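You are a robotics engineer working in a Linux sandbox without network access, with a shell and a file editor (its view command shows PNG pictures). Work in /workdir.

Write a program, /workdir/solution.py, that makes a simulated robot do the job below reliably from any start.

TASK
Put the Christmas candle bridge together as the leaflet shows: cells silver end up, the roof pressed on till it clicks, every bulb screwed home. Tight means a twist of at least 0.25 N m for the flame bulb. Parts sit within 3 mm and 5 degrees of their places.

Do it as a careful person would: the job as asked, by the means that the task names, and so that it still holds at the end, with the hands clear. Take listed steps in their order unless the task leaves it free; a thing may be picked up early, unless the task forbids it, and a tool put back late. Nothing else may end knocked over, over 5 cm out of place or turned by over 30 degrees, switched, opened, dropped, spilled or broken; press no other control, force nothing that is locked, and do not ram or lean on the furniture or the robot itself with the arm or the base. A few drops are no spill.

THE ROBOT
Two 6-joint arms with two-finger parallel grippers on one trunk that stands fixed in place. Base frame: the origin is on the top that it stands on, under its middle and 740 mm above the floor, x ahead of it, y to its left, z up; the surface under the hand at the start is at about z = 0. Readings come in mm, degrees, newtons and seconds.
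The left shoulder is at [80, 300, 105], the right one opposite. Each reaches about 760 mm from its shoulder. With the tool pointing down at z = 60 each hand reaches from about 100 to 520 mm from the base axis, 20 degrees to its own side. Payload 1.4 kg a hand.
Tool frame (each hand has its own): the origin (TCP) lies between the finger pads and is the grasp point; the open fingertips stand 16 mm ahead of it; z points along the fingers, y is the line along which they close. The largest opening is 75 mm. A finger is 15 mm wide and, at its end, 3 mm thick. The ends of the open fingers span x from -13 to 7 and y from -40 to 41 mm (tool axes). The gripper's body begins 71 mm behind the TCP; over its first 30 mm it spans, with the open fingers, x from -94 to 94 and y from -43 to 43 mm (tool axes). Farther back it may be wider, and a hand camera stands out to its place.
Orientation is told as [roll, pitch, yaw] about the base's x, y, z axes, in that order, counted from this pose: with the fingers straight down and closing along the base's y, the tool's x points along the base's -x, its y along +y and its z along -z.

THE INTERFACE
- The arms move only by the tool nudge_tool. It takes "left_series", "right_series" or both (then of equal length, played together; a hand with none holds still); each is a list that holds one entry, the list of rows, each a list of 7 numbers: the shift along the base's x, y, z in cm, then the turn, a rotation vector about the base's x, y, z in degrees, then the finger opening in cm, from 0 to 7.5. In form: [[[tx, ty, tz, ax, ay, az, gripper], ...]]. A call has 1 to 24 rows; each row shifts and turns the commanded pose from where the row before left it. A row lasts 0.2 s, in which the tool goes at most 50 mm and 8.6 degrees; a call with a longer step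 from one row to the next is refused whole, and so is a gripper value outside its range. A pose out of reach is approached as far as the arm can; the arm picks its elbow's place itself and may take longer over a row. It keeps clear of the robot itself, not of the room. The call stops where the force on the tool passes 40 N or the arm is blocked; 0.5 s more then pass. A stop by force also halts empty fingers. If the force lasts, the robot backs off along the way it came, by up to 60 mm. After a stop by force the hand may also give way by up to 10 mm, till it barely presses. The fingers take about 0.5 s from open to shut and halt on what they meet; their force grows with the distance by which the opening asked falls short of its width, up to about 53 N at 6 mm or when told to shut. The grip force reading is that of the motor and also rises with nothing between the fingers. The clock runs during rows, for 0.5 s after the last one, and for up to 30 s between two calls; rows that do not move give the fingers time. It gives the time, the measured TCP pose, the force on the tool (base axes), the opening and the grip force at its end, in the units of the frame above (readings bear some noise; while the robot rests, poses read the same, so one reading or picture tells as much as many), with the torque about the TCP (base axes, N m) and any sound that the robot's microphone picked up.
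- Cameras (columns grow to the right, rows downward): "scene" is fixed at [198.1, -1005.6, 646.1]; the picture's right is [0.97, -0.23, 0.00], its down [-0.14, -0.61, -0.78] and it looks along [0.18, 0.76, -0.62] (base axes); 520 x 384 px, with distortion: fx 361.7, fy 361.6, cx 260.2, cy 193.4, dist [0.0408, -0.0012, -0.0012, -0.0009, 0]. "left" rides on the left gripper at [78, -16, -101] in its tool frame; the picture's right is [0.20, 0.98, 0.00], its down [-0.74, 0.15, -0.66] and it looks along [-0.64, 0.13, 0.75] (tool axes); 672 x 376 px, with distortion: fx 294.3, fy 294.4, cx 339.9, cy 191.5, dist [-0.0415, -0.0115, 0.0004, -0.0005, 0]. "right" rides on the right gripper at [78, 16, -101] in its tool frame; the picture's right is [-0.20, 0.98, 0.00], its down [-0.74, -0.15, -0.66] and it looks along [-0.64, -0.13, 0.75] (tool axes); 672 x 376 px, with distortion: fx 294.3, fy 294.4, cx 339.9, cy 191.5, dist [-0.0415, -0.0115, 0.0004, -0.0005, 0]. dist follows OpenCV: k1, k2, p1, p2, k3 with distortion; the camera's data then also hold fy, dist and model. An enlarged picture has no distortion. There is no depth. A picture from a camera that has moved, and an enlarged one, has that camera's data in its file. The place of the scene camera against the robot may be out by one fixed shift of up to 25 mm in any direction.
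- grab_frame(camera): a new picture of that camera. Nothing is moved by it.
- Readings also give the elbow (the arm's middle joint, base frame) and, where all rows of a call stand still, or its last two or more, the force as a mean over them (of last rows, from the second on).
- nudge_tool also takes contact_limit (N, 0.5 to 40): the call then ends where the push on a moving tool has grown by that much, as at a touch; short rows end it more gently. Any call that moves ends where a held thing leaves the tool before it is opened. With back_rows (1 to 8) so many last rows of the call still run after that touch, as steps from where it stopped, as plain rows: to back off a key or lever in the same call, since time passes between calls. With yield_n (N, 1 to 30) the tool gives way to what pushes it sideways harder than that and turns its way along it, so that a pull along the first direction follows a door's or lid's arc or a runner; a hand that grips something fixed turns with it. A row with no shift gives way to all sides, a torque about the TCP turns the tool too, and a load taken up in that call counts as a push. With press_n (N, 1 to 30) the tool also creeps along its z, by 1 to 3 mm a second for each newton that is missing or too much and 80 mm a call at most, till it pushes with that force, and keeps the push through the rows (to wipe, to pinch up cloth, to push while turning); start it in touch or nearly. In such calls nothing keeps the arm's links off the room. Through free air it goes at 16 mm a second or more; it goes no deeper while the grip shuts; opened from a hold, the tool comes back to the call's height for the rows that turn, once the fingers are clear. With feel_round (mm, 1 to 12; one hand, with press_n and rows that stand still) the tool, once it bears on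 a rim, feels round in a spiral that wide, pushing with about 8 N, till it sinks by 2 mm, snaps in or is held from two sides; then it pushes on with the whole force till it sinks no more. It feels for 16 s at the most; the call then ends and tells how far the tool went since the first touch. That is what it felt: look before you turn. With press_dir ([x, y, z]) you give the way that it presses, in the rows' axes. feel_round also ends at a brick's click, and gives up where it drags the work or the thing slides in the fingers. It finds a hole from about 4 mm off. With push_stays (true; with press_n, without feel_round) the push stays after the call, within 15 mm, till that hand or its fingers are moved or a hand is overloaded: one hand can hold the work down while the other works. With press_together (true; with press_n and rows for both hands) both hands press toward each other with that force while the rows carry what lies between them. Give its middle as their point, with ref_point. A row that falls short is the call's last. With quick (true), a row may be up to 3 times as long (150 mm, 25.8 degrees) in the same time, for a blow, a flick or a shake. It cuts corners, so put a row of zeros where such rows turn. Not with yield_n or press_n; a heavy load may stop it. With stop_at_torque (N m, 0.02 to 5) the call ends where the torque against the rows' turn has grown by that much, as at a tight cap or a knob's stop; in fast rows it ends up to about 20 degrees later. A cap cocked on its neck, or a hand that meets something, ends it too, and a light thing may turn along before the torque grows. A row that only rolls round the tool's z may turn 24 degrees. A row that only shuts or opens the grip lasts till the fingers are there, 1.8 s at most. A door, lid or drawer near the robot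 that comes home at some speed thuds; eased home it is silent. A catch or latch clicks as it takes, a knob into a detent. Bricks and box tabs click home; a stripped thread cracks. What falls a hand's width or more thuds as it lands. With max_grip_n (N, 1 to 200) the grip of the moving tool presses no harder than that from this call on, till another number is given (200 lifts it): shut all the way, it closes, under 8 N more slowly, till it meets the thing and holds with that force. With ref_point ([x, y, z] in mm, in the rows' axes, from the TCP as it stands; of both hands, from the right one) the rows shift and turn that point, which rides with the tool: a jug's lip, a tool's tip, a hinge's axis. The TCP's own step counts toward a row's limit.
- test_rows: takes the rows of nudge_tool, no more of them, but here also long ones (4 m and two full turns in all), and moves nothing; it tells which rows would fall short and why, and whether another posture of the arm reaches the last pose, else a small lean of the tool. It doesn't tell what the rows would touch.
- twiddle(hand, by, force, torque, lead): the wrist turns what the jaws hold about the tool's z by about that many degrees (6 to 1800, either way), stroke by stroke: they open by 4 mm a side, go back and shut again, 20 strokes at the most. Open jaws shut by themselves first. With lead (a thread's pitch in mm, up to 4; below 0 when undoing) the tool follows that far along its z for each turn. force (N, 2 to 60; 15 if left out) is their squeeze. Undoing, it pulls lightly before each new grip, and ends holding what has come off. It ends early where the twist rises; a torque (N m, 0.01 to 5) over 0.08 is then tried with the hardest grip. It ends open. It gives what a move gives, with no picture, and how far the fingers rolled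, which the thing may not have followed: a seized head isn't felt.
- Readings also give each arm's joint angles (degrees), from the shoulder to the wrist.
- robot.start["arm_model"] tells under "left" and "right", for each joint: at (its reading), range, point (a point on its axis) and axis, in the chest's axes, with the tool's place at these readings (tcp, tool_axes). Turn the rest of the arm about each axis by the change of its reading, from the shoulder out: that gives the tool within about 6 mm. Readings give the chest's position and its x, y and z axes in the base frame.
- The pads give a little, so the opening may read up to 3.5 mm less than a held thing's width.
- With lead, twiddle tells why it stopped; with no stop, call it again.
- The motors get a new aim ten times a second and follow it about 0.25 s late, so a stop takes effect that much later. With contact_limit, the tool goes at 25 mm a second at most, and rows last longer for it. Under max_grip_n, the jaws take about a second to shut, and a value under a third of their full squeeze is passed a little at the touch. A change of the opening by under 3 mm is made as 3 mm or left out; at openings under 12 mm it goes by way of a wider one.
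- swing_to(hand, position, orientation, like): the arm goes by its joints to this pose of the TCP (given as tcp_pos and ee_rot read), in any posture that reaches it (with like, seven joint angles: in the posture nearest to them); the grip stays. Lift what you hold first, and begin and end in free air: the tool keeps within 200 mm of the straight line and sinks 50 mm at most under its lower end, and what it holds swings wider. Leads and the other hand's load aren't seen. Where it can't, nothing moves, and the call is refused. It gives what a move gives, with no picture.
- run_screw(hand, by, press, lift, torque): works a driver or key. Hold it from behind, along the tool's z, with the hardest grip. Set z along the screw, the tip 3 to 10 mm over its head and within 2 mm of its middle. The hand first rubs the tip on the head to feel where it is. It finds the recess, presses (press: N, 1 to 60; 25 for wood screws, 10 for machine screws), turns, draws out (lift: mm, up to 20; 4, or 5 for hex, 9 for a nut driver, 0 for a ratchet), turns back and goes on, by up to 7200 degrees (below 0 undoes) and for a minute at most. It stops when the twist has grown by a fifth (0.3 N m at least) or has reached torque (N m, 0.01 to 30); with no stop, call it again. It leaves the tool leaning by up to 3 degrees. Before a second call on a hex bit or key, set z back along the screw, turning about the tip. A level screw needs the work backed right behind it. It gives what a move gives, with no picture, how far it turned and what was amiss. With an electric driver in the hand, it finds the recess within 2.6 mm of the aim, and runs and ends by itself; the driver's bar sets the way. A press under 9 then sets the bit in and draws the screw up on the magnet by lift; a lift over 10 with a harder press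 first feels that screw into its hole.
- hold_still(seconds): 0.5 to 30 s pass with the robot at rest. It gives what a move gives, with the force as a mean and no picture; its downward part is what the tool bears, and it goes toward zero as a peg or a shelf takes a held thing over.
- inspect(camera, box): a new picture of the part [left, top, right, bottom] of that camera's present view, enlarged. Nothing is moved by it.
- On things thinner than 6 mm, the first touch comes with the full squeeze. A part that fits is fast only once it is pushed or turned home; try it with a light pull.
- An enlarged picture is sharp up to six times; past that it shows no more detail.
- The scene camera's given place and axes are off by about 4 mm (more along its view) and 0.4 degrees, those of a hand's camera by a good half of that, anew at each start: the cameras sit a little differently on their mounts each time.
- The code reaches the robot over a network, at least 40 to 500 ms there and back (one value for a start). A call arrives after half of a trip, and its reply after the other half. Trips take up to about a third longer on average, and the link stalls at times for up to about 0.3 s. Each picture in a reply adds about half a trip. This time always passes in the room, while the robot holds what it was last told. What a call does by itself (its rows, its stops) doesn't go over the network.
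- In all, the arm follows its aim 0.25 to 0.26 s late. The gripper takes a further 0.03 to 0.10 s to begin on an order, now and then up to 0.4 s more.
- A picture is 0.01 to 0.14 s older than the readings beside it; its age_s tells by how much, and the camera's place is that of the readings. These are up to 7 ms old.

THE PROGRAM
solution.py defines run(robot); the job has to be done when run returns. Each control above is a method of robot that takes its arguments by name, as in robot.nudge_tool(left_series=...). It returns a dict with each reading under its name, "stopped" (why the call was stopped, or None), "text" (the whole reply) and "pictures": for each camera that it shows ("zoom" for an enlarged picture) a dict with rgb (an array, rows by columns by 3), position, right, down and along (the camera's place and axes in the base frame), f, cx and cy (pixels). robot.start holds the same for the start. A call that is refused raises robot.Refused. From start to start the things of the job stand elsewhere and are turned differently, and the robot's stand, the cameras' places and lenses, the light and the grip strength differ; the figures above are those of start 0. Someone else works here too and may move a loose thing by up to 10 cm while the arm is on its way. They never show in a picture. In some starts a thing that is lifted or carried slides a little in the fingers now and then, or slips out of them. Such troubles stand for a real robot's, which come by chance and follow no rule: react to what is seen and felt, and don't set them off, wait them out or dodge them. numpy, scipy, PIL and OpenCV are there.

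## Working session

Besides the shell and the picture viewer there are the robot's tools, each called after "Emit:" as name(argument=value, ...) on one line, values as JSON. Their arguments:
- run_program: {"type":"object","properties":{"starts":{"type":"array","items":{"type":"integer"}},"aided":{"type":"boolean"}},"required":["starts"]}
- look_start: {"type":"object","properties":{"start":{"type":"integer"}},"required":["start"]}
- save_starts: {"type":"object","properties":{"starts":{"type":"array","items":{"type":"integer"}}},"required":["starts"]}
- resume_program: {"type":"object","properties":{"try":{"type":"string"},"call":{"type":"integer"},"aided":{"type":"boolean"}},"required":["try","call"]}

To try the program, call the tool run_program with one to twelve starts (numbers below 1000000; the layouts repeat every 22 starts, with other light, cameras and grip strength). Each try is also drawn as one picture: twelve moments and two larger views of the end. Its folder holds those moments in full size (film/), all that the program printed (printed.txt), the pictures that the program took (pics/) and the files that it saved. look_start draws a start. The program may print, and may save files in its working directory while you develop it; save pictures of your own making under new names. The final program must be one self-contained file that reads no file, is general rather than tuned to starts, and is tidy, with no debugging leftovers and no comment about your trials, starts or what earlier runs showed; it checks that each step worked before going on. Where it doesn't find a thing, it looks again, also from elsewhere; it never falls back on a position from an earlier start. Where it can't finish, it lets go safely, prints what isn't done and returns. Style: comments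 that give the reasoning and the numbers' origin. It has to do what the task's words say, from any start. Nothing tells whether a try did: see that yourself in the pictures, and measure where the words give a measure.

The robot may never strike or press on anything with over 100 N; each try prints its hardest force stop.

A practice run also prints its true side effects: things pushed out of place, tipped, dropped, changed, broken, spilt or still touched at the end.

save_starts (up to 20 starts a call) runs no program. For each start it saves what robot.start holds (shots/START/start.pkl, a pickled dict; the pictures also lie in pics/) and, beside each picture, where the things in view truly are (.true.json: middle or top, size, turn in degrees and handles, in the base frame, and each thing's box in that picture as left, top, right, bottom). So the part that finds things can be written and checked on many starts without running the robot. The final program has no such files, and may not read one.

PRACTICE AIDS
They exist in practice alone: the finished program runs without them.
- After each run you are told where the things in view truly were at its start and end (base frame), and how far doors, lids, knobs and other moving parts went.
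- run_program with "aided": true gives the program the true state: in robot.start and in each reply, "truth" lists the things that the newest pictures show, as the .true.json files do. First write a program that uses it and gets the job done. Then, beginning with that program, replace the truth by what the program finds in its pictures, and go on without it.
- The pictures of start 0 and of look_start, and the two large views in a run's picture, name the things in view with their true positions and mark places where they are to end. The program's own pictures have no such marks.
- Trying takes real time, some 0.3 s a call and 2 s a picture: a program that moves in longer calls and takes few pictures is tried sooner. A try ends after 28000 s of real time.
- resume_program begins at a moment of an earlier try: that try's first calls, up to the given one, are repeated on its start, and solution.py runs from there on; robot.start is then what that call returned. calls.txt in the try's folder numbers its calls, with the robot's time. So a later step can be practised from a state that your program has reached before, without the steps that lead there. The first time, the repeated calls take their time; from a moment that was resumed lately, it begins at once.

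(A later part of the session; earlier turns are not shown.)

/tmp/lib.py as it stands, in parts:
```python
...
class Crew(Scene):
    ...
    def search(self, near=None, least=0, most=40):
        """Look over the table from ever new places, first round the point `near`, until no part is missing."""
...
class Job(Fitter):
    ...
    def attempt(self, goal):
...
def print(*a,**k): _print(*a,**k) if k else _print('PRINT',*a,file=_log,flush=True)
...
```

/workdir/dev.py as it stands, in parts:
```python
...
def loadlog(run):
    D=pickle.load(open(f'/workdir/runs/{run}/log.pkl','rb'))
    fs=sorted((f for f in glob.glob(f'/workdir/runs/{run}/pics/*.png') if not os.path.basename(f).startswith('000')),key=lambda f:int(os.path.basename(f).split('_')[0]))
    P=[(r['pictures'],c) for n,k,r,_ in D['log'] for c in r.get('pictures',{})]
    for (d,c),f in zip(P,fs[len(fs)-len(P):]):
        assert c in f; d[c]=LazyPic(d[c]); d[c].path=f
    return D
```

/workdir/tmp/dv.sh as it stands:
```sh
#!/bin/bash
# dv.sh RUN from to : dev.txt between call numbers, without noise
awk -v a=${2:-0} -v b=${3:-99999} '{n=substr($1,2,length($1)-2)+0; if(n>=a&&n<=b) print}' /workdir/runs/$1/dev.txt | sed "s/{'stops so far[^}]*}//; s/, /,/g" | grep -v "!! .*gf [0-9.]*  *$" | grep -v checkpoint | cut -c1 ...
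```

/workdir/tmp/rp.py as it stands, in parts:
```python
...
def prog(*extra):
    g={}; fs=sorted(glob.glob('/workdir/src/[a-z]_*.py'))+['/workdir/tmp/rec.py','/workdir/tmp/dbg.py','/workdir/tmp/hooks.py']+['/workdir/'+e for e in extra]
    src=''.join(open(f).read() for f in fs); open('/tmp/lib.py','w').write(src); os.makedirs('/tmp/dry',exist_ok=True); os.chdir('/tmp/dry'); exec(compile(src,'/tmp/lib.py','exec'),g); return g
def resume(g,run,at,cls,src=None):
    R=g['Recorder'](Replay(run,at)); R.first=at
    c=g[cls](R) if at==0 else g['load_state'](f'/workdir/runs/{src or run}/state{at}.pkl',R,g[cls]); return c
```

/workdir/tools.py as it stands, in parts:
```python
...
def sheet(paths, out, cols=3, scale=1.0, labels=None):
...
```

```bash
cd /workdir && W=150 tmp/dv.sh 034_start74 470 532; ls runs/034_start74/d*.jpg | awk -F/ '{print $3}' | awk -F'[d_]' '$2>=470 && $2<=532' | tr '\n' ' '
```

```text
[470]   examine dish 3 186/201 330/375 [-0.5,-0.4,-0.0] [0.1,-0.1] bridge [-3.6,1.9,0.0]
[470] == sleeve 1
[470] choose sleeve 1 5 cost 0.1 
[470] take sleeve right [210.0,82.0,-0.0] tilt 0 lean 35 w 21.6
[479]   taken [-2.6,0.1,0.1,-0.3,-1.6,0.2] 107/112 F[-0.5,-0.3,-1.7] M[0.04,0.02,-0.01] gap 20.8 gf 10.7  
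[479] thread sleeve 1 lean 33
[482]   sight [-5.8,-0.9,10.0] tilt [1.5,0.1] 50/73 265/294 
[484]   sight [-1.8,-0.3,5.9] tilt [-0.3,-0.1] 59/83 254/289 
[486]   sight [1.2,0.2,5.4] tilt [-0.7,-0.1] 70/84 256/288 
[488]   sight [0.9,0.2,3.1] tilt [-0.1,0.0] 57/82 254/283 
[489]   swing [2.7,0.3,-0.6] tilt [0.4,0.1] F[-3.0,-1.7,3.3] M[-0.02,0.07,0.01] gap 20.8 gf 11.1  
[490]   swing [5.5,0.8,-1.4] tilt [0.1,0.1] F[-3.5,-1.1,4.5] M[-0.05,0.08,0.01] gap 20.5 gf 10.3  
[491]   swing [8.9,1.2,-2.3] tilt [-0.2,0.0] F[-1.6,-1.2,4.7] M[-0.06,0.08,0.02] gap 20.5 gf 9.7  
[492]   swing [4.6,0.4,5.1] tilt [-0.8,0.0] F[2.4,-0.1,1.4] M[0.02,0.0,0.01] gap 20.5 gf 10.1  
[493]   SLID [10.1,3.6,-10.1,-3.7,12.5,2.6]
[493]   sight [-10.2,1.9,7.0] tilt [12.2,-2.3] 43/83 239/284 
[495]   SLID [-0.6,1.2,0.9,-2.2,2.7,2.2]
[495]   sight [-1.4,3.6,6.6] tilt [2.5,-3.0] 55/88 172/203 
[497]   sight [-1.0,3.7,6.5] tilt [-1.3,-4.2] 52/91 173/207 
[499]   SLID [3.8,2.7,-4.4,-3.8,8.4,2.2]
[499]   sight [-5.0,3.4,7.5] tilt [7.9,-3.4] 53/89 173/214 
[501]   SLID [2.6,1.1,-2.4,-0.5,-1.1,1.1]
[501]   sight [-4.1,2.1,6.8] tilt [-1.8,-2.1] 49/92 174/196 
[503]   SLID [-1.9,1.4,-1.2,-1.4,1.7,1.3]
[503]   sight [-1.0,2.0,3.8] tilt [0.9,-2.9] 65/97 157/178 
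[505]   sight [0.4,2.0,4.9] tilt [3.4,-4.0] 61/91 175/197 
[507]   SLID [-2.9,1.0,2.3,-0.7,-0.4,1.7]
[507]   sight [2.5,0.8,8.5] tilt [-0.9,-2.5] 52/86 161/179 
[509]   sight [0.6,-0.3,3.1] tilt [-0.6,-2.0] 51/92 181/194 
[510]   swing [0.4,-0.5,-1.3] tilt [0.2,-1.6] F[-1.6,-1.5,-1.6] M[0.03,0.06,0.04] gap 20.5 gf 10.0  
[511]   swing [0.2,-0.6,-3.7] tilt [0.5,-1.5] F[-0.6,-1.4,1.4] M[0.04,0.05,0.0] gap 20.5 gf 10.0  
[512]   swing [0.7,-0.4,-6.0] tilt [0.9,-1.4] F[0.6,0.4,0.3] M[0.02,0.06,0.02] gap 20.5 gf 9.9  
[513]   press 8 (24,) 33.9 [17.7,-1.7,-39.3] tilt [-4.4,-2.1] F[-1.8,-0.2,8.9] M[0.03,0.07,-0.02] gap 20.5 gf 9.9  
[514]   sight [19.2,-3.8,-37.4] tilt [-4.1,-2.2] 56/75 207/234 
[515]   press 8 (15,) 14.4 [24.8,0.3,-52.1] tilt [-5.6,-3.0] F[5.2,0.6,6.3] M[-0.04,0.07,-0.03] gap 19.8 gf 15.3  
[516]   SLID [3.3,3.0,-4.3,-1.9,1.8,2.2]
[516]   sight [19.5,4.7,-53.9] tilt [-3.5,-5.7] 51/62 211/269 
[518]   press 14 (6,) 17.5 [20.0,1.0,-71.5] tilt [-4.0,-5.7] F[-4.8,-1.3,11.9] M[0.3,0.23,0.08] gap 19.5 gf 32.7  
[519]   sight [24.0,0.5,-70.7] tilt [-4.1,-5.8] 13/13 181/236 
[520]   press 2  0.2 [21.4,0.0,-71.2] tilt [-3.0,-5.9] F[1.2,-0.4,6.1] M[0.14,0.05,-0.04] gap 19.5 gf 32.2  
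[522]   astray [0.3,-1.8,-18.7,0.3,-0.4,0.0] F[1.3,1.8,-1.4] M[0.01,-0.07,-0.02] gap 29.4 gf 0.0  
[523]   examine sleeve 1 56/95 149/195 NONE bridge [-7.6,2.9,-0.5]
[524]   examine sleeve 1 11/39 168/188 NONE bridge [-8.0,2.8,-0.3]
[527]   examine sleeve 1 21/166 82/109 NONE bridge [-7.8,1.7,-0.6]
[530]   examine sleeve 1 24/120 72/74 [0.9,-2.9,0.2] [0.4,-0.2] bridge [-8.0,1.5,-0.7]
[530] == sleeve 5
[530] choose sleeve 5 4 cost 0.1 
[530] take sleeve right [173.0,257.0,0.0] tilt 0 lean 35 w 21.6
d0470_done.jpg d0479_held.jpg d0482_sight.jpg d0484_sight.jpg d0486_sight.jpg d0488_sight.jpg d0493_sight.jpg d0495_sight.jpg d0497_sight.jpg d0499_sight.jpg d0501_sight.jpg d0503_sight.jpg d0505_sight.jpg d0507_sight.jpg d0509_sight.jpg d0514_sight.jpg d0516_sight.jpg d0519_sight.jpg d0523_done.jpg d0524_done.jpg d0527_done.jpg d0530_done.jpg 
```

```bash
cd /workdir/runs/034_start74 && python3 ../../tools.py ../../tmp/a.png 3 0.8 d0479_held.jpg d0482_sight.jpg d0488_sight.jpg d0493_sight.jpg d0497_sight.jpg d0509_sight.jpg d0514_sight.jpg d0523_done.jpg d0530_done.jpg
```

```text
(no output)
```

View /workdir/tmp/a.png

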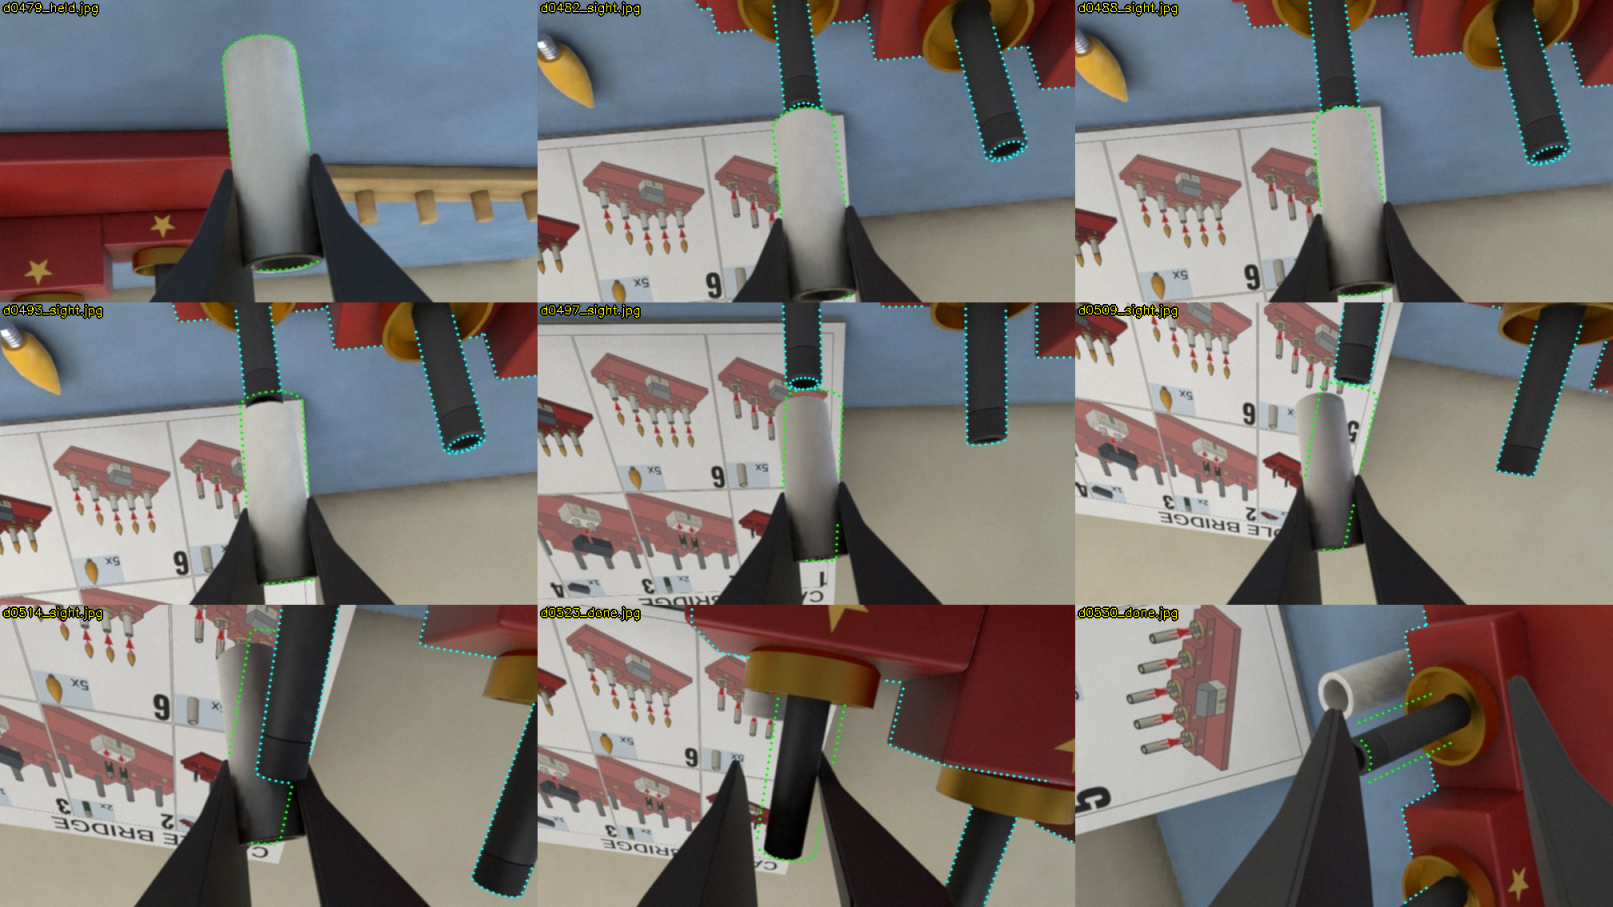

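```bash
cd /workdir && sed -n 1,330p src/b_track.py; cat tmp/rp.py
```

```text
# ---------------------------------------------------------------- shapes

class Solid:
    """A convex piece of a thing: corners for its outline, faces for what it hides."""

    def __init__(self, corners, colour=None, coarse=None):
        self.corners, self.colour = np.array(corners, float), colour
        faces = ConvexHull(self.corners if coarse is None else coarse).equations
        self.faces = np.unique(faces.round(4), axis=0)
        self.centre = (self.corners.min(0) + self.corners.max(0)) / 2
        self.radius = np.linalg.norm(self.corners - self.centre, axis=1).max()

    def entry(self, eye, rays):
        """After how many of its own lengths each ray from the eye enters this solid; infinite if it passes by."""
        rate, room = rays @ self.faces[:, :3].T, -(self.faces[:, :3] @ eye + self.faces[:, 3])
        t = room / np.where(np.abs(rate) < 1e-9, 1e-9, rate)
        enter, leave = np.where(rate < 0, t, 0).max(1), np.where(rate >= 0, t, np.inf).min(1)
        return np.where(enter < leave, enter, np.inf)

    def hides(self, eye, X):
        """Which points lie behind this solid by more than 1 mm, seen from the eye."""
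        return self.entry(eye, X - eye) < 1 - 1.0 / np.linalg.norm(X - eye, axis=1)

    def distance(self, X):
        """A lower bound of the points' distance from the solid; below zero inside."""
        return (X @ self.faces[:, :3].T + self.faces[:, 3]).max(-1)


class Rim:
    """A round edge, seen from the side that `facing` points to along z; if it lies in a hollow, through that one's `mouth`."""

    def __init__(self, centre, radius, colour, facing=1, mouth=None):
        self.centre, self.radius, self.colour, self.facing = np.array(centre, float), radius, colour, facing
        self.corners, self.mouth = ring(radius, 0, 48) + centre, mouth

    def frames(self, eye, X):
        """Which of the points are seen through this rim."""
        through = X + (eye - X) * (self.centre[2] - X[:, 2:]) / (eye[2] - X[:, 2:])
        return np.linalg.norm(through - self.centre, axis=1) < self.radius - 0.7


def slab(lo, hi):
    """A box to keep clear of: its pose, half sizes and the radius of its upright edges."""
    lo, hi = np.array(lo, float), np.array(hi, float)
    return pose((lo + hi) / 2), (hi - lo) / 2 - (2, 2, 0), 2.0


def rod(radius, a, b):
    a, b = np.array(a, float), np.array(b, float)
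    return pose((a + b) / 2, turn_between(EZ, b - a)), EZ * norm(b - a) / 2, radius


def ring(radius, z, n):
    a = np.arange(n) * 2 * math.pi / n
    return np.c_[radius * np.cos(a), radius * np.sin(a), np.full(n, float(z))]


def lathe(profile, colour=None, at=(0, 0, 0)):
    """A turned solid from (radius, z) pairs."""
    fine, coarse = (np.vstack([ring(r, z, n) for r, z in profile]) + at for n in (40, 12))
    return Solid(fine, colour, coarse)


def block(lo, hi, colour=None, bevel=0.0):
    lo, hi = np.array(lo, float), np.array(hi, float)
    signs = np.array([[i, j, k] for i in (-1, 1) for j in (-1, 1) for k in (-1, 1)])
    sharp = (lo + hi) / 2 + signs * (hi - lo) / 2
    if not bevel:
        return Solid(sharp, colour)
    fan = np.array([unit([i, j, k]) for i in (0, 1) for j in (0, 1) for k in (0, 1) if i + j + k])
    return Solid(np.vstack([c + bevel * s * (fan - 1) for c, s in zip(sharp, signs)]), colour, sharp)


# ---------------------------------------------------------------- pictures

def feature(rgb, colour):
    """A measure that is higher on a thing of this colour than on what surrounds it; ratios, so light matters little."""
    r, g, b = rgb[..., 0] + 4, rgb[..., 1] + 4, rgb[..., 2] + 4
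    if colour == "any":
        return 0 * r
    if colour == "red":
        return np.clip((1 - np.maximum(g, b) / r - 0.3) / 0.3, 0, 1)
    if colour in ("dark", "slate"):
        return -np.log(np.maximum(np.maximum(r, g), b))
    if colour == "white":
        return np.log(np.minimum(np.minimum(r, g), b)) - 3 * np.clip(b / r - 1, 0, 0.3)
    if colour == "yellow":
        return np.clip((1 - b / g - 0.05) / 0.6, -0.2, 1)
    if colour == "wood":
        return np.clip((1 - b / g + 0.15) / 0.45, 0, 1)
    if colour == "green":
        return np.clip(1 - r / g, -0.8, 0.5) - np.log(b)  # a cell's shiny edges mirror the table, but darker
    return 0.7 * np.log(g) - np.clip(np.log(b / r) / 0.35, 0, 1)


HAND_FOCUS, TABLE_BLUE = 294.3, np.array([107.0, 130.0, 151.0])


def balance(data):
    """Gains that take out a camera's cast and brightness; the bluest fifth of what is not dark is the table."""
    rgb = data["rgb"][::3, ::3].reshape(-1, 3) + 1.0
    rgb = rgb[rgb[:, 1] > 60]
    blue = np.log(rgb[:, 2] / rgb[:, 0])
    return TABLE_BLUE / np.median(rgb[np.abs(blue - np.percentile(blue, 85)) < 0.07], 0)


class Picture:
    """An undistorted picture; T is the camera's pose (right, down, along) as well as it is known."""
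    maps = {}

    def __init__(self, data, gains=(1, 1, 1)):
        rgb = np.ascontiguousarray(data["rgb"])
        self.h, self.w = rgb.shape[:2]
        self.f, self.c = float(data["f"]), np.array([data["cx"], data["cy"]], float)
        if "dist" in data:
            key = (self.w, self.f, *self.c, *data["dist"])
            if key not in self.maps:
                K, flat = ([[self.f, 0, self.c[0]], [0, fy, self.c[1]], [0, 0, 1]] for fy in (data["fy"], self.f))
                self.maps[key] = cv2.initUndistortRectifyMap(np.array(K), np.array(data["dist"], float), None,
                                                             np.array(flat), (self.w, self.h), cv2.CV_32FC1)
            rgb = cv2.remap(rgb, *self.maps[key], cv2.INTER_CUBIC, borderMode=cv2.BORDER_REPLICATE)
            self.c -= 0.64  # so that whole and enlarged pictures of one view lie on each other
        self.rgb, self.enlarged = rgb * np.array(gains, np.float32), "dist" not in data
        u, _, v = np.linalg.svd(np.array([data["right"], data["down"], data["along"]], float).T)
        self.given = pose(data["position"], u @ v)
        self.T = self.given
        self.covered = np.zeros((self.h, self.w), np.uint8)

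    def pixels(self, C):
        return self.c + self.f * C[..., :2] / np.maximum(C[..., 2:], 1.0)

    def project(self, X):
        return self.pixels(apply(inv(self.T), X))

    def scale(self, X):
        """Pixels to a millimetre at the point X."""
        return self.f / max((X - self.T[:3, 3]) @ self.T[:3, 2], 0.5 * norm(X - self.T[:3, 3]), 1.0)

    def window(self, uv, half, scale):
        """A square part of this view to draw in, and the affine map that leads there."""
        view, corner = copy.copy(self), np.round(uv - half)
        view.f, view.c = self.f * scale, (self.c - corner) * scale
        view.w = view.h = int(2 * half * scale) + 1
        return view, np.c_[np.eye(2), -corner] * scale

    def rays(self, uv):
        d = (np.asarray(uv, float) - self.c) / self.f
        return np.concatenate([d, np.ones_like(d[..., :1])], -1) @ self.T[:3, :3].T

    def on_level(self, uv, z):
        d = self.rays(uv)
        return self.T[:3, 3] + d * (z - self.T[2, 3]) / np.minimum(d[..., 2:], -1e-3)

    def shows(self, uv, border=3):
        """Which pixels lie in the picture and are not covered by the hand's own fingers."""
        u, v = np.round(uv[..., 0]).astype(int), np.round(uv[..., 1]).astype(int)
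        ok = (u >= border) & (v >= border) & (u < self.w - border) & (v < self.h - border)
        return ok & (self.covered[np.clip(v, 0, self.h - 1), np.clip(u, 0, self.w - 1)] == 0)

    def outline(self, corners, T):
        """The outline of a convex solid at pose T, as points in the camera's axes; None if it is out of sight."""
        C = apply(inv(self.T) @ T, corners)
        near = 0.3 * np.linalg.norm(C, axis=1).min() + 1
        front = C[:, 2] > near
        if front.sum() < 3:
            return None
        if not front.all():
            a, b = C[front][::1 + front.sum() // 30, None], C[~front][None, ::1 + (~front).sum() // 30]
            cut = a + (b - a) * (a[..., 2:] - near) / (a[..., 2:] - b[..., 2:])
            C = np.vstack([C[front], cut.reshape(-1, 3)])
        uv = self.pixels(C)
        if (uv.max(0) < 0).any() or (uv.min(0) > (self.w, self.h)).any():
            return None
        return C[cv2.convexHull(uv.astype(np.float32), returnPoints=False).ravel()]

    def paint(self, mask, solids, T, value=1, margin=0):
        for s in solids:
            C = self.outline(s.corners, T) if isinstance(s, Solid) else None
            if C is not None:
                uv = self.pixels(C).clip(-8e3, 8e3) + margin
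                cv2.fillConvexPoly(mask, np.round(uv * 8).astype(np.int32), value, shift=3)
        return mask

    def blank(self):
        return np.zeros((self.h, self.w), np.uint8)

    def grown(self, mask, by):
        """The mask made wider by so many pixels of a whole picture, or narrower if that is below zero."""
        kernel = cv2.getStructuringElement(cv2.MORPH_ELLIPSE, (2 * round(abs(by) * self.f / HAND_FOCUS) + 1,) * 2)
        return (cv2.dilate if by > 0 else cv2.erode)(mask.astype(np.uint8), kernel)

    def shades(self):
        """Which pixels have the colour of each kind of thing, after the table's blue was balanced to TABLE_BLUE."""
        r, g, b = np.moveaxis(cv2.GaussianBlur(self.rgb, (0, 0), 0.7) + 4, -1, 0)
        red = np.maximum(g, b) < 0.62 * r
        green = (r + b < 1.76 * g) & (r < 0.8 * g) & (b < 1.08 * g)
        gold = (b < 0.56 * g) & ~red & (r > 0.85 * g)
        wood = (b < 0.82 * g) & ~gold & ~red & (r > g)
        return dict(red=red, green=green, gold=gold, wood=wood, warm=gold | wood | (red & (b < 0.6 * g)),
                    cell=green | ((b > 0.72 * r) & (b < 1.2 * r) & (g > 72)),
                    table=(b > 1.25 * r) & ~green & (g > 60), white=(b > 0.87 * r) & (b < 1.17 * r) & (g > 72),
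                    dark=(b > r) & (b < 1.32 * r) & (g < 105))


# ---------------------------------------------------------------- fitting a model's edges to pictures

def edge_points(pic, pieces, T, others, spacing):
    """Points (thing's axes), outward normals (picture) and colours of the edges that the camera can see."""
    to_thing = inv(T) @ pic.T
    eye = to_thing[:3, 3]
    found, polygons = [], {}
    for k, s in enumerate(pieces):
        if isinstance(s, Rim) and s.facing * unit(eye - s.centre)[2] < 0.25:
            continue
        C = pic.outline(s.corners, T) if s.colour else None
        if C is None or len(C) < 3:
            continue
        uv = pic.pixels(C)
        if isinstance(s, Solid):
            polygons[k] = uv
        side = np.roll(uv, -1, 0) - uv
        length = np.linalg.norm(side, axis=1) + 1e-9
        ends = np.cumsum(length)
        at = np.arange(spacing / 2, ends[-1], min(spacing, ends[-1] / 16))
        i = np.searchsorted(ends, at)
        j = (i + 1) % len(C)
        t = (1 - (ends[i] - at) / length[i])[:, None]
        t = t * C[i, 2:] / (t * C[i, 2:] + (1 - t) * C[j, 2:])
        P, n = C[i] + t * (C[j] - C[i]), np.c_[side[i, 1], -side[i, 0]] / length[i, None]
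        p = pic.pixels(P)
        ok = pic.shows(p + 2 * n) & pic.shows(p - 2 * n)
        found.append((apply(to_thing, P[ok]), p[ok], n[ok], np.full(ok.sum(), k)))
    if not found:
        return np.zeros((0, 3)), np.zeros((0, 2)), np.zeros((0, 2)), np.zeros(0, int)
    X, uv, n, owner = (np.concatenate(a) for a in zip(*found))
    keep = np.ones(len(X), bool)
    # An outline in front of another piece of its own colour does not show.
    for colour in {pieces[k].colour for k in polygons}:
        same = [k for k in polygons if pieces[k].colour == colour]
        if len(same) > 1:
            mask = pic.blank()
            for k in same:
                cv2.fillConvexPoly(mask, np.round(polygons[k].clip(-8e3, 8e3) * 8).astype(np.int32), 1, shift=3)
            u, v = np.round(uv + 2.5 * n).astype(int).clip(0, (pic.w - 1, pic.h - 1)).T
            keep &= ~(np.isin(owner, same) & (mask[v, u] > 0))
    sunk = [k for k, s in enumerate(pieces) if isinstance(s, Rim) and s.mouth]
    for k in sunk:
        keep[owner == k] &= pieces[k].mouth.frames(eye, X[owner == k])
    for solids, S in [(pieces, T), *others]:
        M = inv(S) @ T
        e, Y = apply(M, eye), apply(M, X)
        rays = (Y - e) / np.linalg.norm(Y - e, axis=1)[:, None]
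        for k, s in enumerate(solids):
            if isinstance(s, Solid):
                d = s.centre - e
                near = keep & (d @ d - (rays @ d) ** 2 < s.radius ** 2)
                if solids is pieces:
                    near &= ~np.isin(owner, sunk + [k])
                if near.any():
                    keep[near] = ~s.hides(e, Y[near])
    return X[keep], uv[keep], n[keep], owner[keep]


def find_edges(pic, uv, n, colours, reach):
    """For each point, how far along its normal the colour's edge lies, and whether one was found."""
    steps = np.arange(-reach - 3, reach + 4)
    at = (uv[:, None] + steps[None, :, None] * n[:, None]).astype(np.float32)
    along = np.c_[-n[:, 1], n[:, 0]].astype(np.float32)[:, None]
    rgb = sum(cv2.remap(pic.rgb, at + k * along, None, cv2.INTER_LINEAR, borderMode=cv2.BORDER_REPLICATE)
              for k in (-1, 0, 1)) / 3
    F = np.zeros(rgb.shape[:2], np.float32)
    for colour in set(colours):
        rows = colours == colour
        F[rows] = feature(rgb[rows], colour)

    def drop(values):
        return (values[:, 1:-5] + values[:, 2:-4] - values[:, 4:-2] - values[:, 5:-1]) / 2

    fall = np.minimum(drop(F), 0.9) + 0.05 * (F[:, 2:-4] - F[:, 4:-2])
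    # From close by any sharp step will do for an edge; so too for the roof, which may be lighter than its own shadow.
    if pic.enlarged or "slate" in colours:
        change = np.linalg.norm(drop(np.log(rgb + 4)), axis=-1)
        fall = np.maximum(fall, np.minimum(2.2 * change, 0.17 + 0.3 * change))
    fall = fall * pic.shows(at[:, 5:-1]) * pic.shows(at[:, 1:-5])
    best = np.argmax(fall * (1 - 0.5 * (steps[3:-3] / (reach + 1)) ** 2), 1)
    rows = np.arange(len(uv))
    # The share of the inner colour in the pixels across the edge places it to a fraction of a pixel.
    window = rgb[rows[:, None], best[:, None] + np.arange(7)]
    inner, outer = window[:, :2].mean(1), window[:, 5:].mean(1)
    step = inner - outer
    share = np.einsum("nkc,nc->nk", window[:, 1:6] - outer[:, None], step) / ((step * step).sum(1)[:, None] + 1e-3)
    good = (fall[rows, best] > 0.17) & (np.linalg.norm(step, axis=1) > 7)
    return best - reach - 2.5 + share.clip(-0.1, 1.1).sum(1), good


class Fit:
    """A fitted pose: info is the inverse covariance of (shift, turn about the thing's origin) in base axes."""

    def __init__(self, T, info, hits, total):
        self.T, self.info, self.hits, self.total = T, info, hits, total
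        self.share = hits / max(total, 1)


def fit_edges(views, pieces, T, doubt, reaches, begin=None):
    """Move a model until its edges lie on those in the pictures.

    views holds (picture, what else stands in it); doubt is the covariance of the pose given; reaches are the search
    widths, from coarse to fine. Their unit is a pixel, or 0.2 mm if that is more: the models are no better."""
    start, prior, T = T, np.linalg.inv(doubt), T if begin is None else begin
    names = np.array([str(s.colour) for s in pieces])
    info, hits, total = np.zeros((6, 6)), 0, 0
    for reach in reaches:
        J, miss, total = [], [], 0
        for pic, others in views:
            grain = max(1.0, 0.2 * pic.scale(T[:3, 3]))
            X, uv, n, owner = edge_points(pic, pieces, T, others, 4 * grain)
            total += len(X)
            if len(X) == 0:
                continue
            d, good = find_edges(pic, uv, n, names[owner], round(reach * grain))
            arm = X[good] @ T[:3, :3].T
            C = apply(inv(pic.T), arm + T[:3, 3])
            g = np.c_[n[good], -(n[good] * C[:, :2]).sum(1) / C[:, 2]] * pic.f / C[:, 2:] @ pic.T[:3, :3].T
            J.append(np.c_[g / grain, cross(arm, g) / grain, np.ones(len(g))])
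            miss.append(d[good] / grain)
        if sum(len(m) for m in miss) < 6:
            return Fit(T, np.zeros((6, 6)), 0, total)
# offline replay of a logged try with the present code: G=prog(); c=resume(G,run,checkpoint)
from dev import *
import traceback
class End(Exception): pass
class Replay:
    class Refused(Exception): pass
    def __init__(s,run,at=0):
        s.D=loadlog(run); s.first=s.D.get('first',0); s.n=max(at-s.first,0); s.start=s.D['start'] if s.n==0 else s.D['log'][s.n-1][2]
    def __getattr__(s,name):
        def f(**k):
            if s.n>=len(s.D['log']): raise End('log ends')
            n,kk,r,_=s.D['log'][s.n]
            if n!=name: raise End(f'call {s.n+s.first+1}: {name} instead of {n}')
            s.n+=1; return r
        return f
def prog(*extra):
    g={}; fs=sorted(glob.glob('/workdir/src/[a-z]_*.py'))+['/workdir/tmp/rec.py','/workdir/tmp/dbg.py','/workdir/tmp/hooks.py']+['/workdir/'+e for e in extra]
    src=''.join(open(f).read() for f in fs); open('/tmp/lib.py','w').write(src); os.makedirs('/tmp/dry',exist_ok=True); os.chdir('/tmp/dry'); exec(compile(src,'/tmp/lib.py','exec'),g); return g
def resume(g,run,at,cls,src=None):
    R=g['Recorder'](Replay(run,at)); R.first=at
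    c=g[cls](R) if at==0 else g['load_state'](f'/workdir/runs/{src or run}/state{at}.pkl',R,g[cls]); return c
```

```bash
cd /workdir && sed -n 330,380p src/b_track.py; cat > tmp/raw.py <<'E'
# raw.py RUN n1 n2 ... : the raw pictures of those calls as one sheet
from dev import *
run=sys.argv[1]; D=loadlog(run); f=D.get('first',0); ims=[]
for n in map(int,sys.argv[2:]):
    r=D['log'][n-1-f][2]; p=list(r['pictures'].values())[0]; ims.append(cv2.resize(np.ascontiguousarray(p['rgb'][...,::-1]),(784,440),interpolation=cv2.INTER_CUBIC))
sheet(ims,'tmp/a.png',2,1,labels=sys.argv[2:])
E
./py tmp/raw.py 034_start74 488 493 495 499; grep -h -B0 "sight" runs/03[1-4]*/dev.txt >/dev/null; cat > tmp/shares.py <<'E'
import glob,re,numpy as np,collections
S=collections.defaultdict(list)
for f in sorted(glob.glob('runs/03[1-9]*/dev.txt')):
    kind=None; slid=False
    for l in open(f):
        m=re.search(r'thread (\S+( \S+)?) lean',l)
        if m: kind=m.group(1).split()[0]
        if 'SLID' in l: slid=l.split('SLID')[1].strip(); continue
        m=re.search(r'\[(\d+)\]\s+sight .* (\d+)/(\d+) (\d+)/(\d+)',l)
        if m and kind:
            S[kind].append((int(m.group(2))/max(int(m.group(3)),1),bool(slid)))
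            if slid and kind in('sleeve','cell'): print(f[5:-8],kind,l.strip()[:70],slid)
        slid=False
for k,v in S.items():
    v=np.array(v); print(k,len(v),np.percentile(v[:,0],[1,5,25,50]).round(2),'slid',v[:,1].sum(),np.sort(v[v[:,1]>0,0]).round(2)[:12])
E
python3 tmp/shares.py
```

```text
            return Fit(T, np.zeros((6, 6)), 0, total)
        J, miss = np.vstack(J), np.concatenate(miss)
        away = gap(start, T)
        move = np.zeros(7)
        for scale in np.geomspace(reach, max(0.2 * reach, 0.7), 5):
            r = miss - J @ move
            # Neighbouring edge points share their errors, so many count for little more than twenty.
            w = 1 / (1 + (r / scale) ** 2) ** 2 / max(0.5, 0.1 * reach) ** 2 / (1 + len(r) / 20)
            # The seventh unknown lets blur move all edges in or out by half a unit, which is then not taken for depth.
            full = (J * w[:, None]).T @ J + np.diag([0] * 6 + [1 / 0.5 ** 2])
            move = np.linalg.solve(full + np.pad(prior, (0, 1)), J.T @ (w * miss) - np.r_[prior @ away, 0])
        info = full[:6, :6] - np.outer(full[:6, 6], full[6, :6]) / full[6, 6]
        T = moved(T, move[:6])
        hits = int((np.abs(miss - J @ move) < 1.3).sum())
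    return Fit(T, info, hits, total)


def match_outline(pic, kind, votes, uv, extent):
    """Resting poses within `extent` pixels of uv whose outline suits the votes (1 for, -1 against), with scores up to 1.

    The best of each rest and half turn is given, best first."""
    size = kind.radius * pic.scale(pic.on_level(uv, 20))
    view, warp = pic.window(uv, 1.5 * size + extent, min(1.0, (14 + kind.radius / 6) / size))
    field = cv2.warpAffine(votes, warp, (view.w, view.h))
    trim = [s for s in kind.pieces if s.colour != kind.pieces[0].colour and s.centre[2] > kind.pieces[0].centre[2]]
    best = {}
    for k, (rest, period) in enumerate(kind.rests):
        centre = apply(rest, kind.pieces[0].centre)
        X = pic.on_level(uv, centre[2])
        for yaw in np.arange(0, period + 1e-3 * (period == 0), min(15 * DEG, 20 / kind.radius)):
            T = pose(X, rot(EZ * yaw)) @ shifted(rest, -centre)
            inner = view.paint(view.paint(view.blank(), kind.body, T), trim, T, 0)
            outer = cv2.dilate(inner, np.ones((3, 3), np.uint8), iterations=3)
            if inner.sum() < 8:
                continue
            u, v, w, h = cv2.boundingRect(outer)
            outer -= cv2.dilate(inner, np.ones((3, 3), np.uint8))
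            stencil = (inner / inner.sum() - outer / max(outer.sum(), 1)).astype(np.float32)[v:v + h, u:u + w] / 2
            _, score, _, corner = cv2.minMaxLoc(cv2.matchTemplate(field, stencil, cv2.TM_CCORR))
            if score > best.get((k, yaw // math.pi), (0, 0))[1]:
                best[k, yaw // math.pi] = shifted(T, view.on_level(view.project(X) + corner - (u, v), centre[2]) - X), score
    return sorted(best.values(), key=lambda match: -match[1])


def spread(shift, turn, R=np.eye(3)):
    """The covariance of a pose from standard errors (mm, degrees) along the axes R."""
    B = np.kron(np.eye(2), R)
    return B @ np.diag(np.r_[np.ones(3) * shift, np.ones(3) * turn * DEG] ** 2) @ B.T
031_start44 sleeve [488]   sight [-0.7, -1.4, -66.0] tilt [1.9, 3.4] 29/29 157/168 [2.8, -0.3, -2.3, 0.3, 5.4, -0.1]
031_start44 sleeve [515]   sight [3.9, -0.3, -2.3] tilt [6.2, 0.8] 63/90 257/318 [2.9, -1.2, -0.9, 1.2, 6.6, -0.8]
031_start45 sleeve [489]   sight [-0.8, -1.6, -65.5] tilt [2.0, 4.7] 35/35 167/190 [3.7, -0.1, -0.3, 0.1, 4.9, -0.0]
031_start50 sleeve [497]   sight [-1.4, -0.3, 7.3] tilt [1.1, -2.4] 81/90 196/257 [-0.4, 0.4, 3.2, -0.3, 2.3, 0.2]
031_start55 sleeve [425]   sight [0.3, -3.8, -2.0] tilt [1.7, -2.4] 84/90 138/153 [2.5, 0.2, -1.1, -0.4, 4.3, 0.2]
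031_start55 sleeve [437]   sight [2.6, -2.4, -1.5] tilt [2.4, -2.0] 83/87 150/188 [2.1, -0.7, -2.7, 0.7, 3.5, -0.5]
031_start55 sleeve [478]   sight [3.0, -0.9, -0.4] tilt [3.8, -2.0] 80/84 199/257 [3.4, -0.3, -3.3, 0.3, 5.0, -0.1]
031_start61 cell [127]   sight [4.9, 3.9, -0.4] tilt [-10.3, -10.0] 63/80 221/288 [-7.5, -0.9, -3.2, 2.1, -15.2, -0.4]
031_start61 cell [185]   sight [-2.5, -2.0, 6.6] tilt [3.8, 4.0] 94/107 228/308 [3.6, 0.3, 0.7, -0.8, 6.9, 0.2]
033_start69 sleeve [526]   sight [-0.5, 1.2, -16.9] tilt [1.3, -3.4] 102/108 110/161 [2.5, 0.4, -3.1, -0.5, 3.0, 0.4]
033_start69 sleeve [528]   sight [-0.7, 1.4, -46.8] tilt [1.4, -1.3] 95/97 142/177 [-2.6, 0.3, 1.6, -0.2, -3.0, 0.2]
033_start83 sleeve [503]   sight [1.2, 0.8, 8.0] tilt [-1.2, -0.8] 80/87 119/132 [-1.7, -0.4, 2.6, 0.3, -2.1, -0.4]
034_start74 sleeve [493]   sight [-10.2, 1.9, 7.0] tilt [12.2, -2.3] 43/83 239/284 [10.1, 3.6, -10.1, -3.7, 12.5, 2.6]
034_start74 sleeve [495]   sight [-1.4, 3.6, 6.6] tilt [2.5, -3.0] 55/88 172/203 [-0.6, 1.2, 0.9, -2.2, 2.7, 2.2]
034_start74 sleeve [499]   sight [-5.0, 3.4, 7.5] tilt [7.9, -3.4] 53/89 173/214 [3.8, 2.7, -4.4, -3.8, 8.4, 2.2]
034_start74 sleeve [501]   sight [-4.1, 2.1, 6.8] tilt [-1.8, -2.1] 49/92 174/196 [2.6, 1.1, -2.4, -0.5, -1.1, 1.1]
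034_start74 sleeve [503]   sight [-1.0, 2.0, 3.8] tilt [0.9, -2.9] 65/97 157/178 [-1.9, 1.4, -1.2, -1.4, 1.7, 1.3]
034_start74 sleeve [507]   sight [2.5, 0.8, 8.5] tilt [-0.9, -2.5] 52/86 161/179 [-2.9, 1.0, 2.3, -0.7, -0.4, 1.7]
034_start74 sleeve [516]   sight [19.5, 4.7, -53.9] tilt [-3.5, -5.7] 51/62 211/269 [3.3, 3.0, -4.3, -1.9, 1.8, 2.2]
cell 235 [0.71 0.79 0.86 0.94] slid 2.0 [0.79 0.88]
the 159 [0.58 0.62 0.79 0.87] slid 1.0 [0.74]
dish 1201 [0.38 0.61 0.84 0.94] slid 20.0 [0.6  0.62 0.76 0.76 0.82 0.89 0.9  0.91 0.91 0.93 0.94 0.94]
sleeve 955 [0.57 0.65 0.84 0.94] slid 17.0 [0.52 0.53 0.6  0.6  0.62 0.67 0.7  0.82 0.9  0.92 0.93 0.94]
bulb 779 [0.73 0.83 0.9  0.95] slid 22.0 [0.91 0.91 0.91 0.92 0.94 0.95 0.95 0.95 0.95 0.95 0.95 0.96]
```

View /workdir/tmp/a.png

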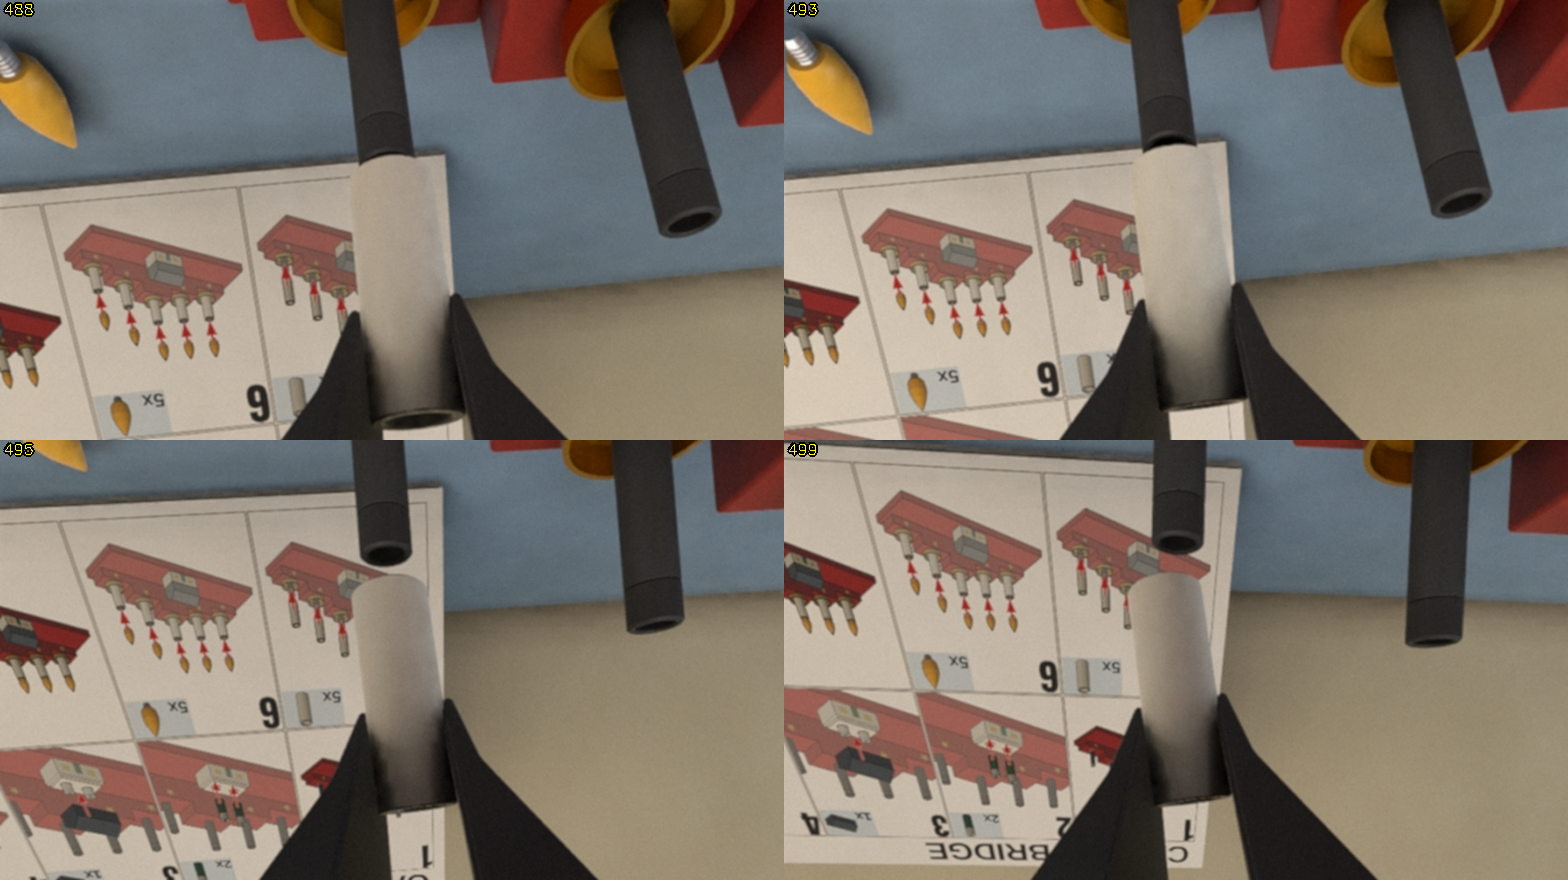

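```bash
cd /workdir && cat > tmp/r74.py <<'E'
from rp import *
G=prog(); c=resume(G,'034_start74',470,'Job'); G['_C'][:]=[c]
col=G['Scene'].colours
def colours(s,pic,t,T):
    r=col(s,pic,t,T)
    if t.kind is G['SLEEVE'] and t not in s.things: G['say'](c,'   colours',np.round(r,2),(G['inv'](s.bridge.T@G['GOALS'][8].place)@T)[:3,3].round(1),c.fits['sleeve'])
    return r
G['Scene'].colours=colours
try: c.attempt(G['GOALS'][8])
except Exception as e: print(repr(e))
print(''.join(l[:130].rstrip()+'\n' for l in open('/tmp/dry/dev.txt') if 'swing' not in l))
E
./py tmp/r74.py | tail -22; grep -h "examine sleeve" runs/03[1-4]*/dev.txt | awk '{print $5}' | awk -F/ '{printf "%.2f ", $1/$2}' | tr ' ' '\n' | sort | head -30 | tr '\n' ' '; grep -h "examine \(sleeve\|dish\|cell\)" runs/03[1-4]*/dev.txt | grep -v NONE | python3 -c "
import sys,re,math,collections
D=collections.defaultdict(list)
for l in sys.stdin:
    v=eval(re.search(r'\[[-\d., ]+\] \[',l[8:]).group(0)[:-2]); D[l.split()[2]].append(round(math.hypot(*v[:2]),1))
for k,v in D.items(): print(k,len(v),sorted(v)[-8:])"
```

```text
[522]   astray [0.3, -1.8, -18.7, 0.3, -0.4, 0.0] F[1.3, 1.8, -1.4] M[0.01, -0.07, -0.02] gap 29.4 gf 0.0
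[523]    colours [    0.03     0.   13320.  ] [-0.1  2.8  0.4] 56/95
[523]   examine sleeve 1 56/95 149/195 NONE bridge [-7.6, 2.9, -0.5]
[524]    colours [   0.06    0.   8060.  ] [-0.1  2.7  0.4] 43/71
[524]    colours [   0.    0. 8064.] [-0.   2.7  1.2] 43/71
[524]   examine sleeve 1 11/39 168/188 NONE bridge [-8.0, 2.8, -0.3]
[526]    colours [0. 0. 0.] [ -7.6 567.4 -31.3] 0/3
[526]    colours [0. 0. 0.] [-12.3 519.8 -31.2] 0/3
[526]    colours [0. 0. 0.] [-17.  472.2 -31.2] 0/3
[526]    colours [0. 0. 0.] [-21.7 424.7 -31.2] 0/3
[526]    colours [0. 0. 0.] [-26.4 377.1 -31.2] 0/3
[526]    colours [  0.95   0.   861.  ] [ 48.5 -14.  -42.4] 37/41
[526]    colours [  0.94   0.   760.  ] [ 25.1 -16.9 -29. ] 19/24
[527]    colours [   0.04    0.5  9588.  ] [ 0.6 -2.3 17.1] 77/138
[527]   examine sleeve 1 21/166 82/109 NONE bridge [-7.8, 1.7, -0.6]
[529]    colours [0. 0. 0.] [ -8.4 567.6 -31.3] 21/26
[529]    colours [0. 0. 0.] [-13.  520.  -31.2] 21/26
[529]    colours [0. 0. 0.] [-17.6 472.4 -31.2] 21/26
[529]    colours [0. 0. 0.] [-22.2 424.9 -31.2] 21/26
[529]    colours [0. 0. 0.] [-26.8 377.3 -31.2] 21/26
[530]   examine sleeve 1 24/120 72/74 [0.9, -2.9, 0.2] [0.4, -0.2] bridge [-8.0, 1.5, -0.7]

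0.13 0.20 0.28 0.59 0.72 0.77 0.82 0.83 0.83 0.84 0.84 0.84 0.85 0.86 0.86 0.86 0.87 0.88 0.88 0.88 0.89 0.89 0.90 0.90 0.91 0.91 0.92 0.92 0.92 0.93 cell 30 [0.4, 0.4, 0.4, 0.5, 0.5, 0.6, 0.7, 0.8]
dish 75 [0.8, 0.8, 0.8, 0.8, 0.8, 0.8, 0.9, 1.1]
sleeve 74 [0.8, 0.9, 0.9, 0.9, 1.0, 1.0, 1.3, 3.0]
```

```bash
cd /workdir && W=140 tmp/dv.sh 034_start71 606 640; cd runs/034_start71; ls d06[0-3]*.jpg | tr '\n' ' '
```

```text
[609]   sight [0.3,2.0,25.5] tilt [0.1,-0.6] 44/65 68/104 
[611]   sight [-0.4,1.7,9.6] tilt [-1.1,-1.1] 57/80 35/39 
[613]   sight [-0.7,1.4,4.1] tilt [-0.2,-1.2] 70/88 33/35 
[615]   sight [0.9,-0.2,3.7] tilt [-0.1,-1.4] 64/88 36/36 
[617]   sight [1.0,-0.3,3.9] tilt [-0.1,-1.5] 66/86 34/37 
[619]   sight [0.0,-0.6,2.8] tilt [0.2,-1.6] 65/85 33/36 
[620]   swing [-0.6,-0.4,-1.6] tilt [0.9,-1.4] F[0.4,-0.1,1.3] M[0.04,0.0,0.01] gap 19.8 gf 17.1  
[621]   swing [-0.1,-1.9,-2.4] tilt [0.9,-0.9] F[-0.4,0.3,1.4] M[0.02,0.06,0.04] gap 19.8 gf 17.2  
[622]   swing [0.7,-2.8,-4.3] tilt [1.4,-0.5] F[-2.5,-2.6,-0.2] M[-0.02,0.02,-0.01] gap 19.8 gf 16.9  
[623]   sight [0.6,-2.9,-3.9] tilt [1.4,-0.7] 57/75 23/26 
[625]   !! right F[-0.1,-0.9,-1.8] M[-0.02,-0.02,-0.02] gap 28.8 gf 0.0  {'heard': 'thud'}
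[626]   examine bulb 1 28/116 48/76 NONE bridge [-1.5,0.2,-0.4]
[627]   examine bulb 1 31/105 49/75 NONE bridge [-1.5,0.2,-0.4]
[630]   examine bulb 1 7/51 27/44 NONE bridge [-1.6,0.1,-0.4]
[633]   examine bulb 1 9/97 90/94 NONE bridge [-1.4,-0.2,-0.4]
[633] TROUBLE it does not sit in its place ['<module>','run','achieve','attempt']
[634] search (array([ 282.20069915,-254.44721701, 298.11550335]),) {'least': 1,'most': 6}
[638] searched cell:0 roof:0 dish:0 sleeve:0 bulb:5 bulb strip:1 peg strip:1 cell block:1
[638] == bulb 1
[638] choose bulb 1 5 cost 0.8 
[638] take bulb right [532.0,-317.0,10.0] tilt 90 lean 55 w 20.6
d0602_held.jpg d0605_sight.jpg d0609_sight.jpg d0611_sight.jpg d0613_sight.jpg d0615_sight.jpg d0617_sight.jpg d0619_sight.jpg d0623_sight.jpg d0626_done.jpg d0627_done.jpg d0630_done.jpg d0633_done.jpg 
```

```bash
cd /workdir/runs/034_start71 && python3 ../../tools.py ../../tmp/a.png 3 0.8 d0602_held.jpg d0605_sight.jpg d0611_sight.jpg d0619_sight.jpg d0623_sight.jpg d0626_done.jpg; cd ../..; W=140 tmp/dv.sh 034_start71 590 606
```

```text
[590]   sight [-1.0,0.6,-62.6] tilt [1.5,2.1] 53/55 44/56 
[593]   examine sleeve 3 111/126 59/75 [-0.8,0.0,1.8] [-0.4,0.2] bridge [-1.1,0.9,-0.1]
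[593] == bulb 1
[593] choose bulb 1 5 cost 2.3 
[593] take bulb right [155.0,-400.0,10.0] tilt 90 lean 70 w 20.6
[602]   taken [-1.4,-0.3,1.9,4.2,-7.9,1.4] 98/102 F[0.0,0.3,-1.5] M[0.0,-0.03,0.06] gap 20.0 gf 16.5  
[602] thread bulb 1 lean 62
[605]   SLID [-0.6,-0.6,6.5,0.3,-6.8,-0.7]
[605]   sight [4.6,5.4,23.7] tilt [-4.3,-4.7] 55/60 55/72 
```

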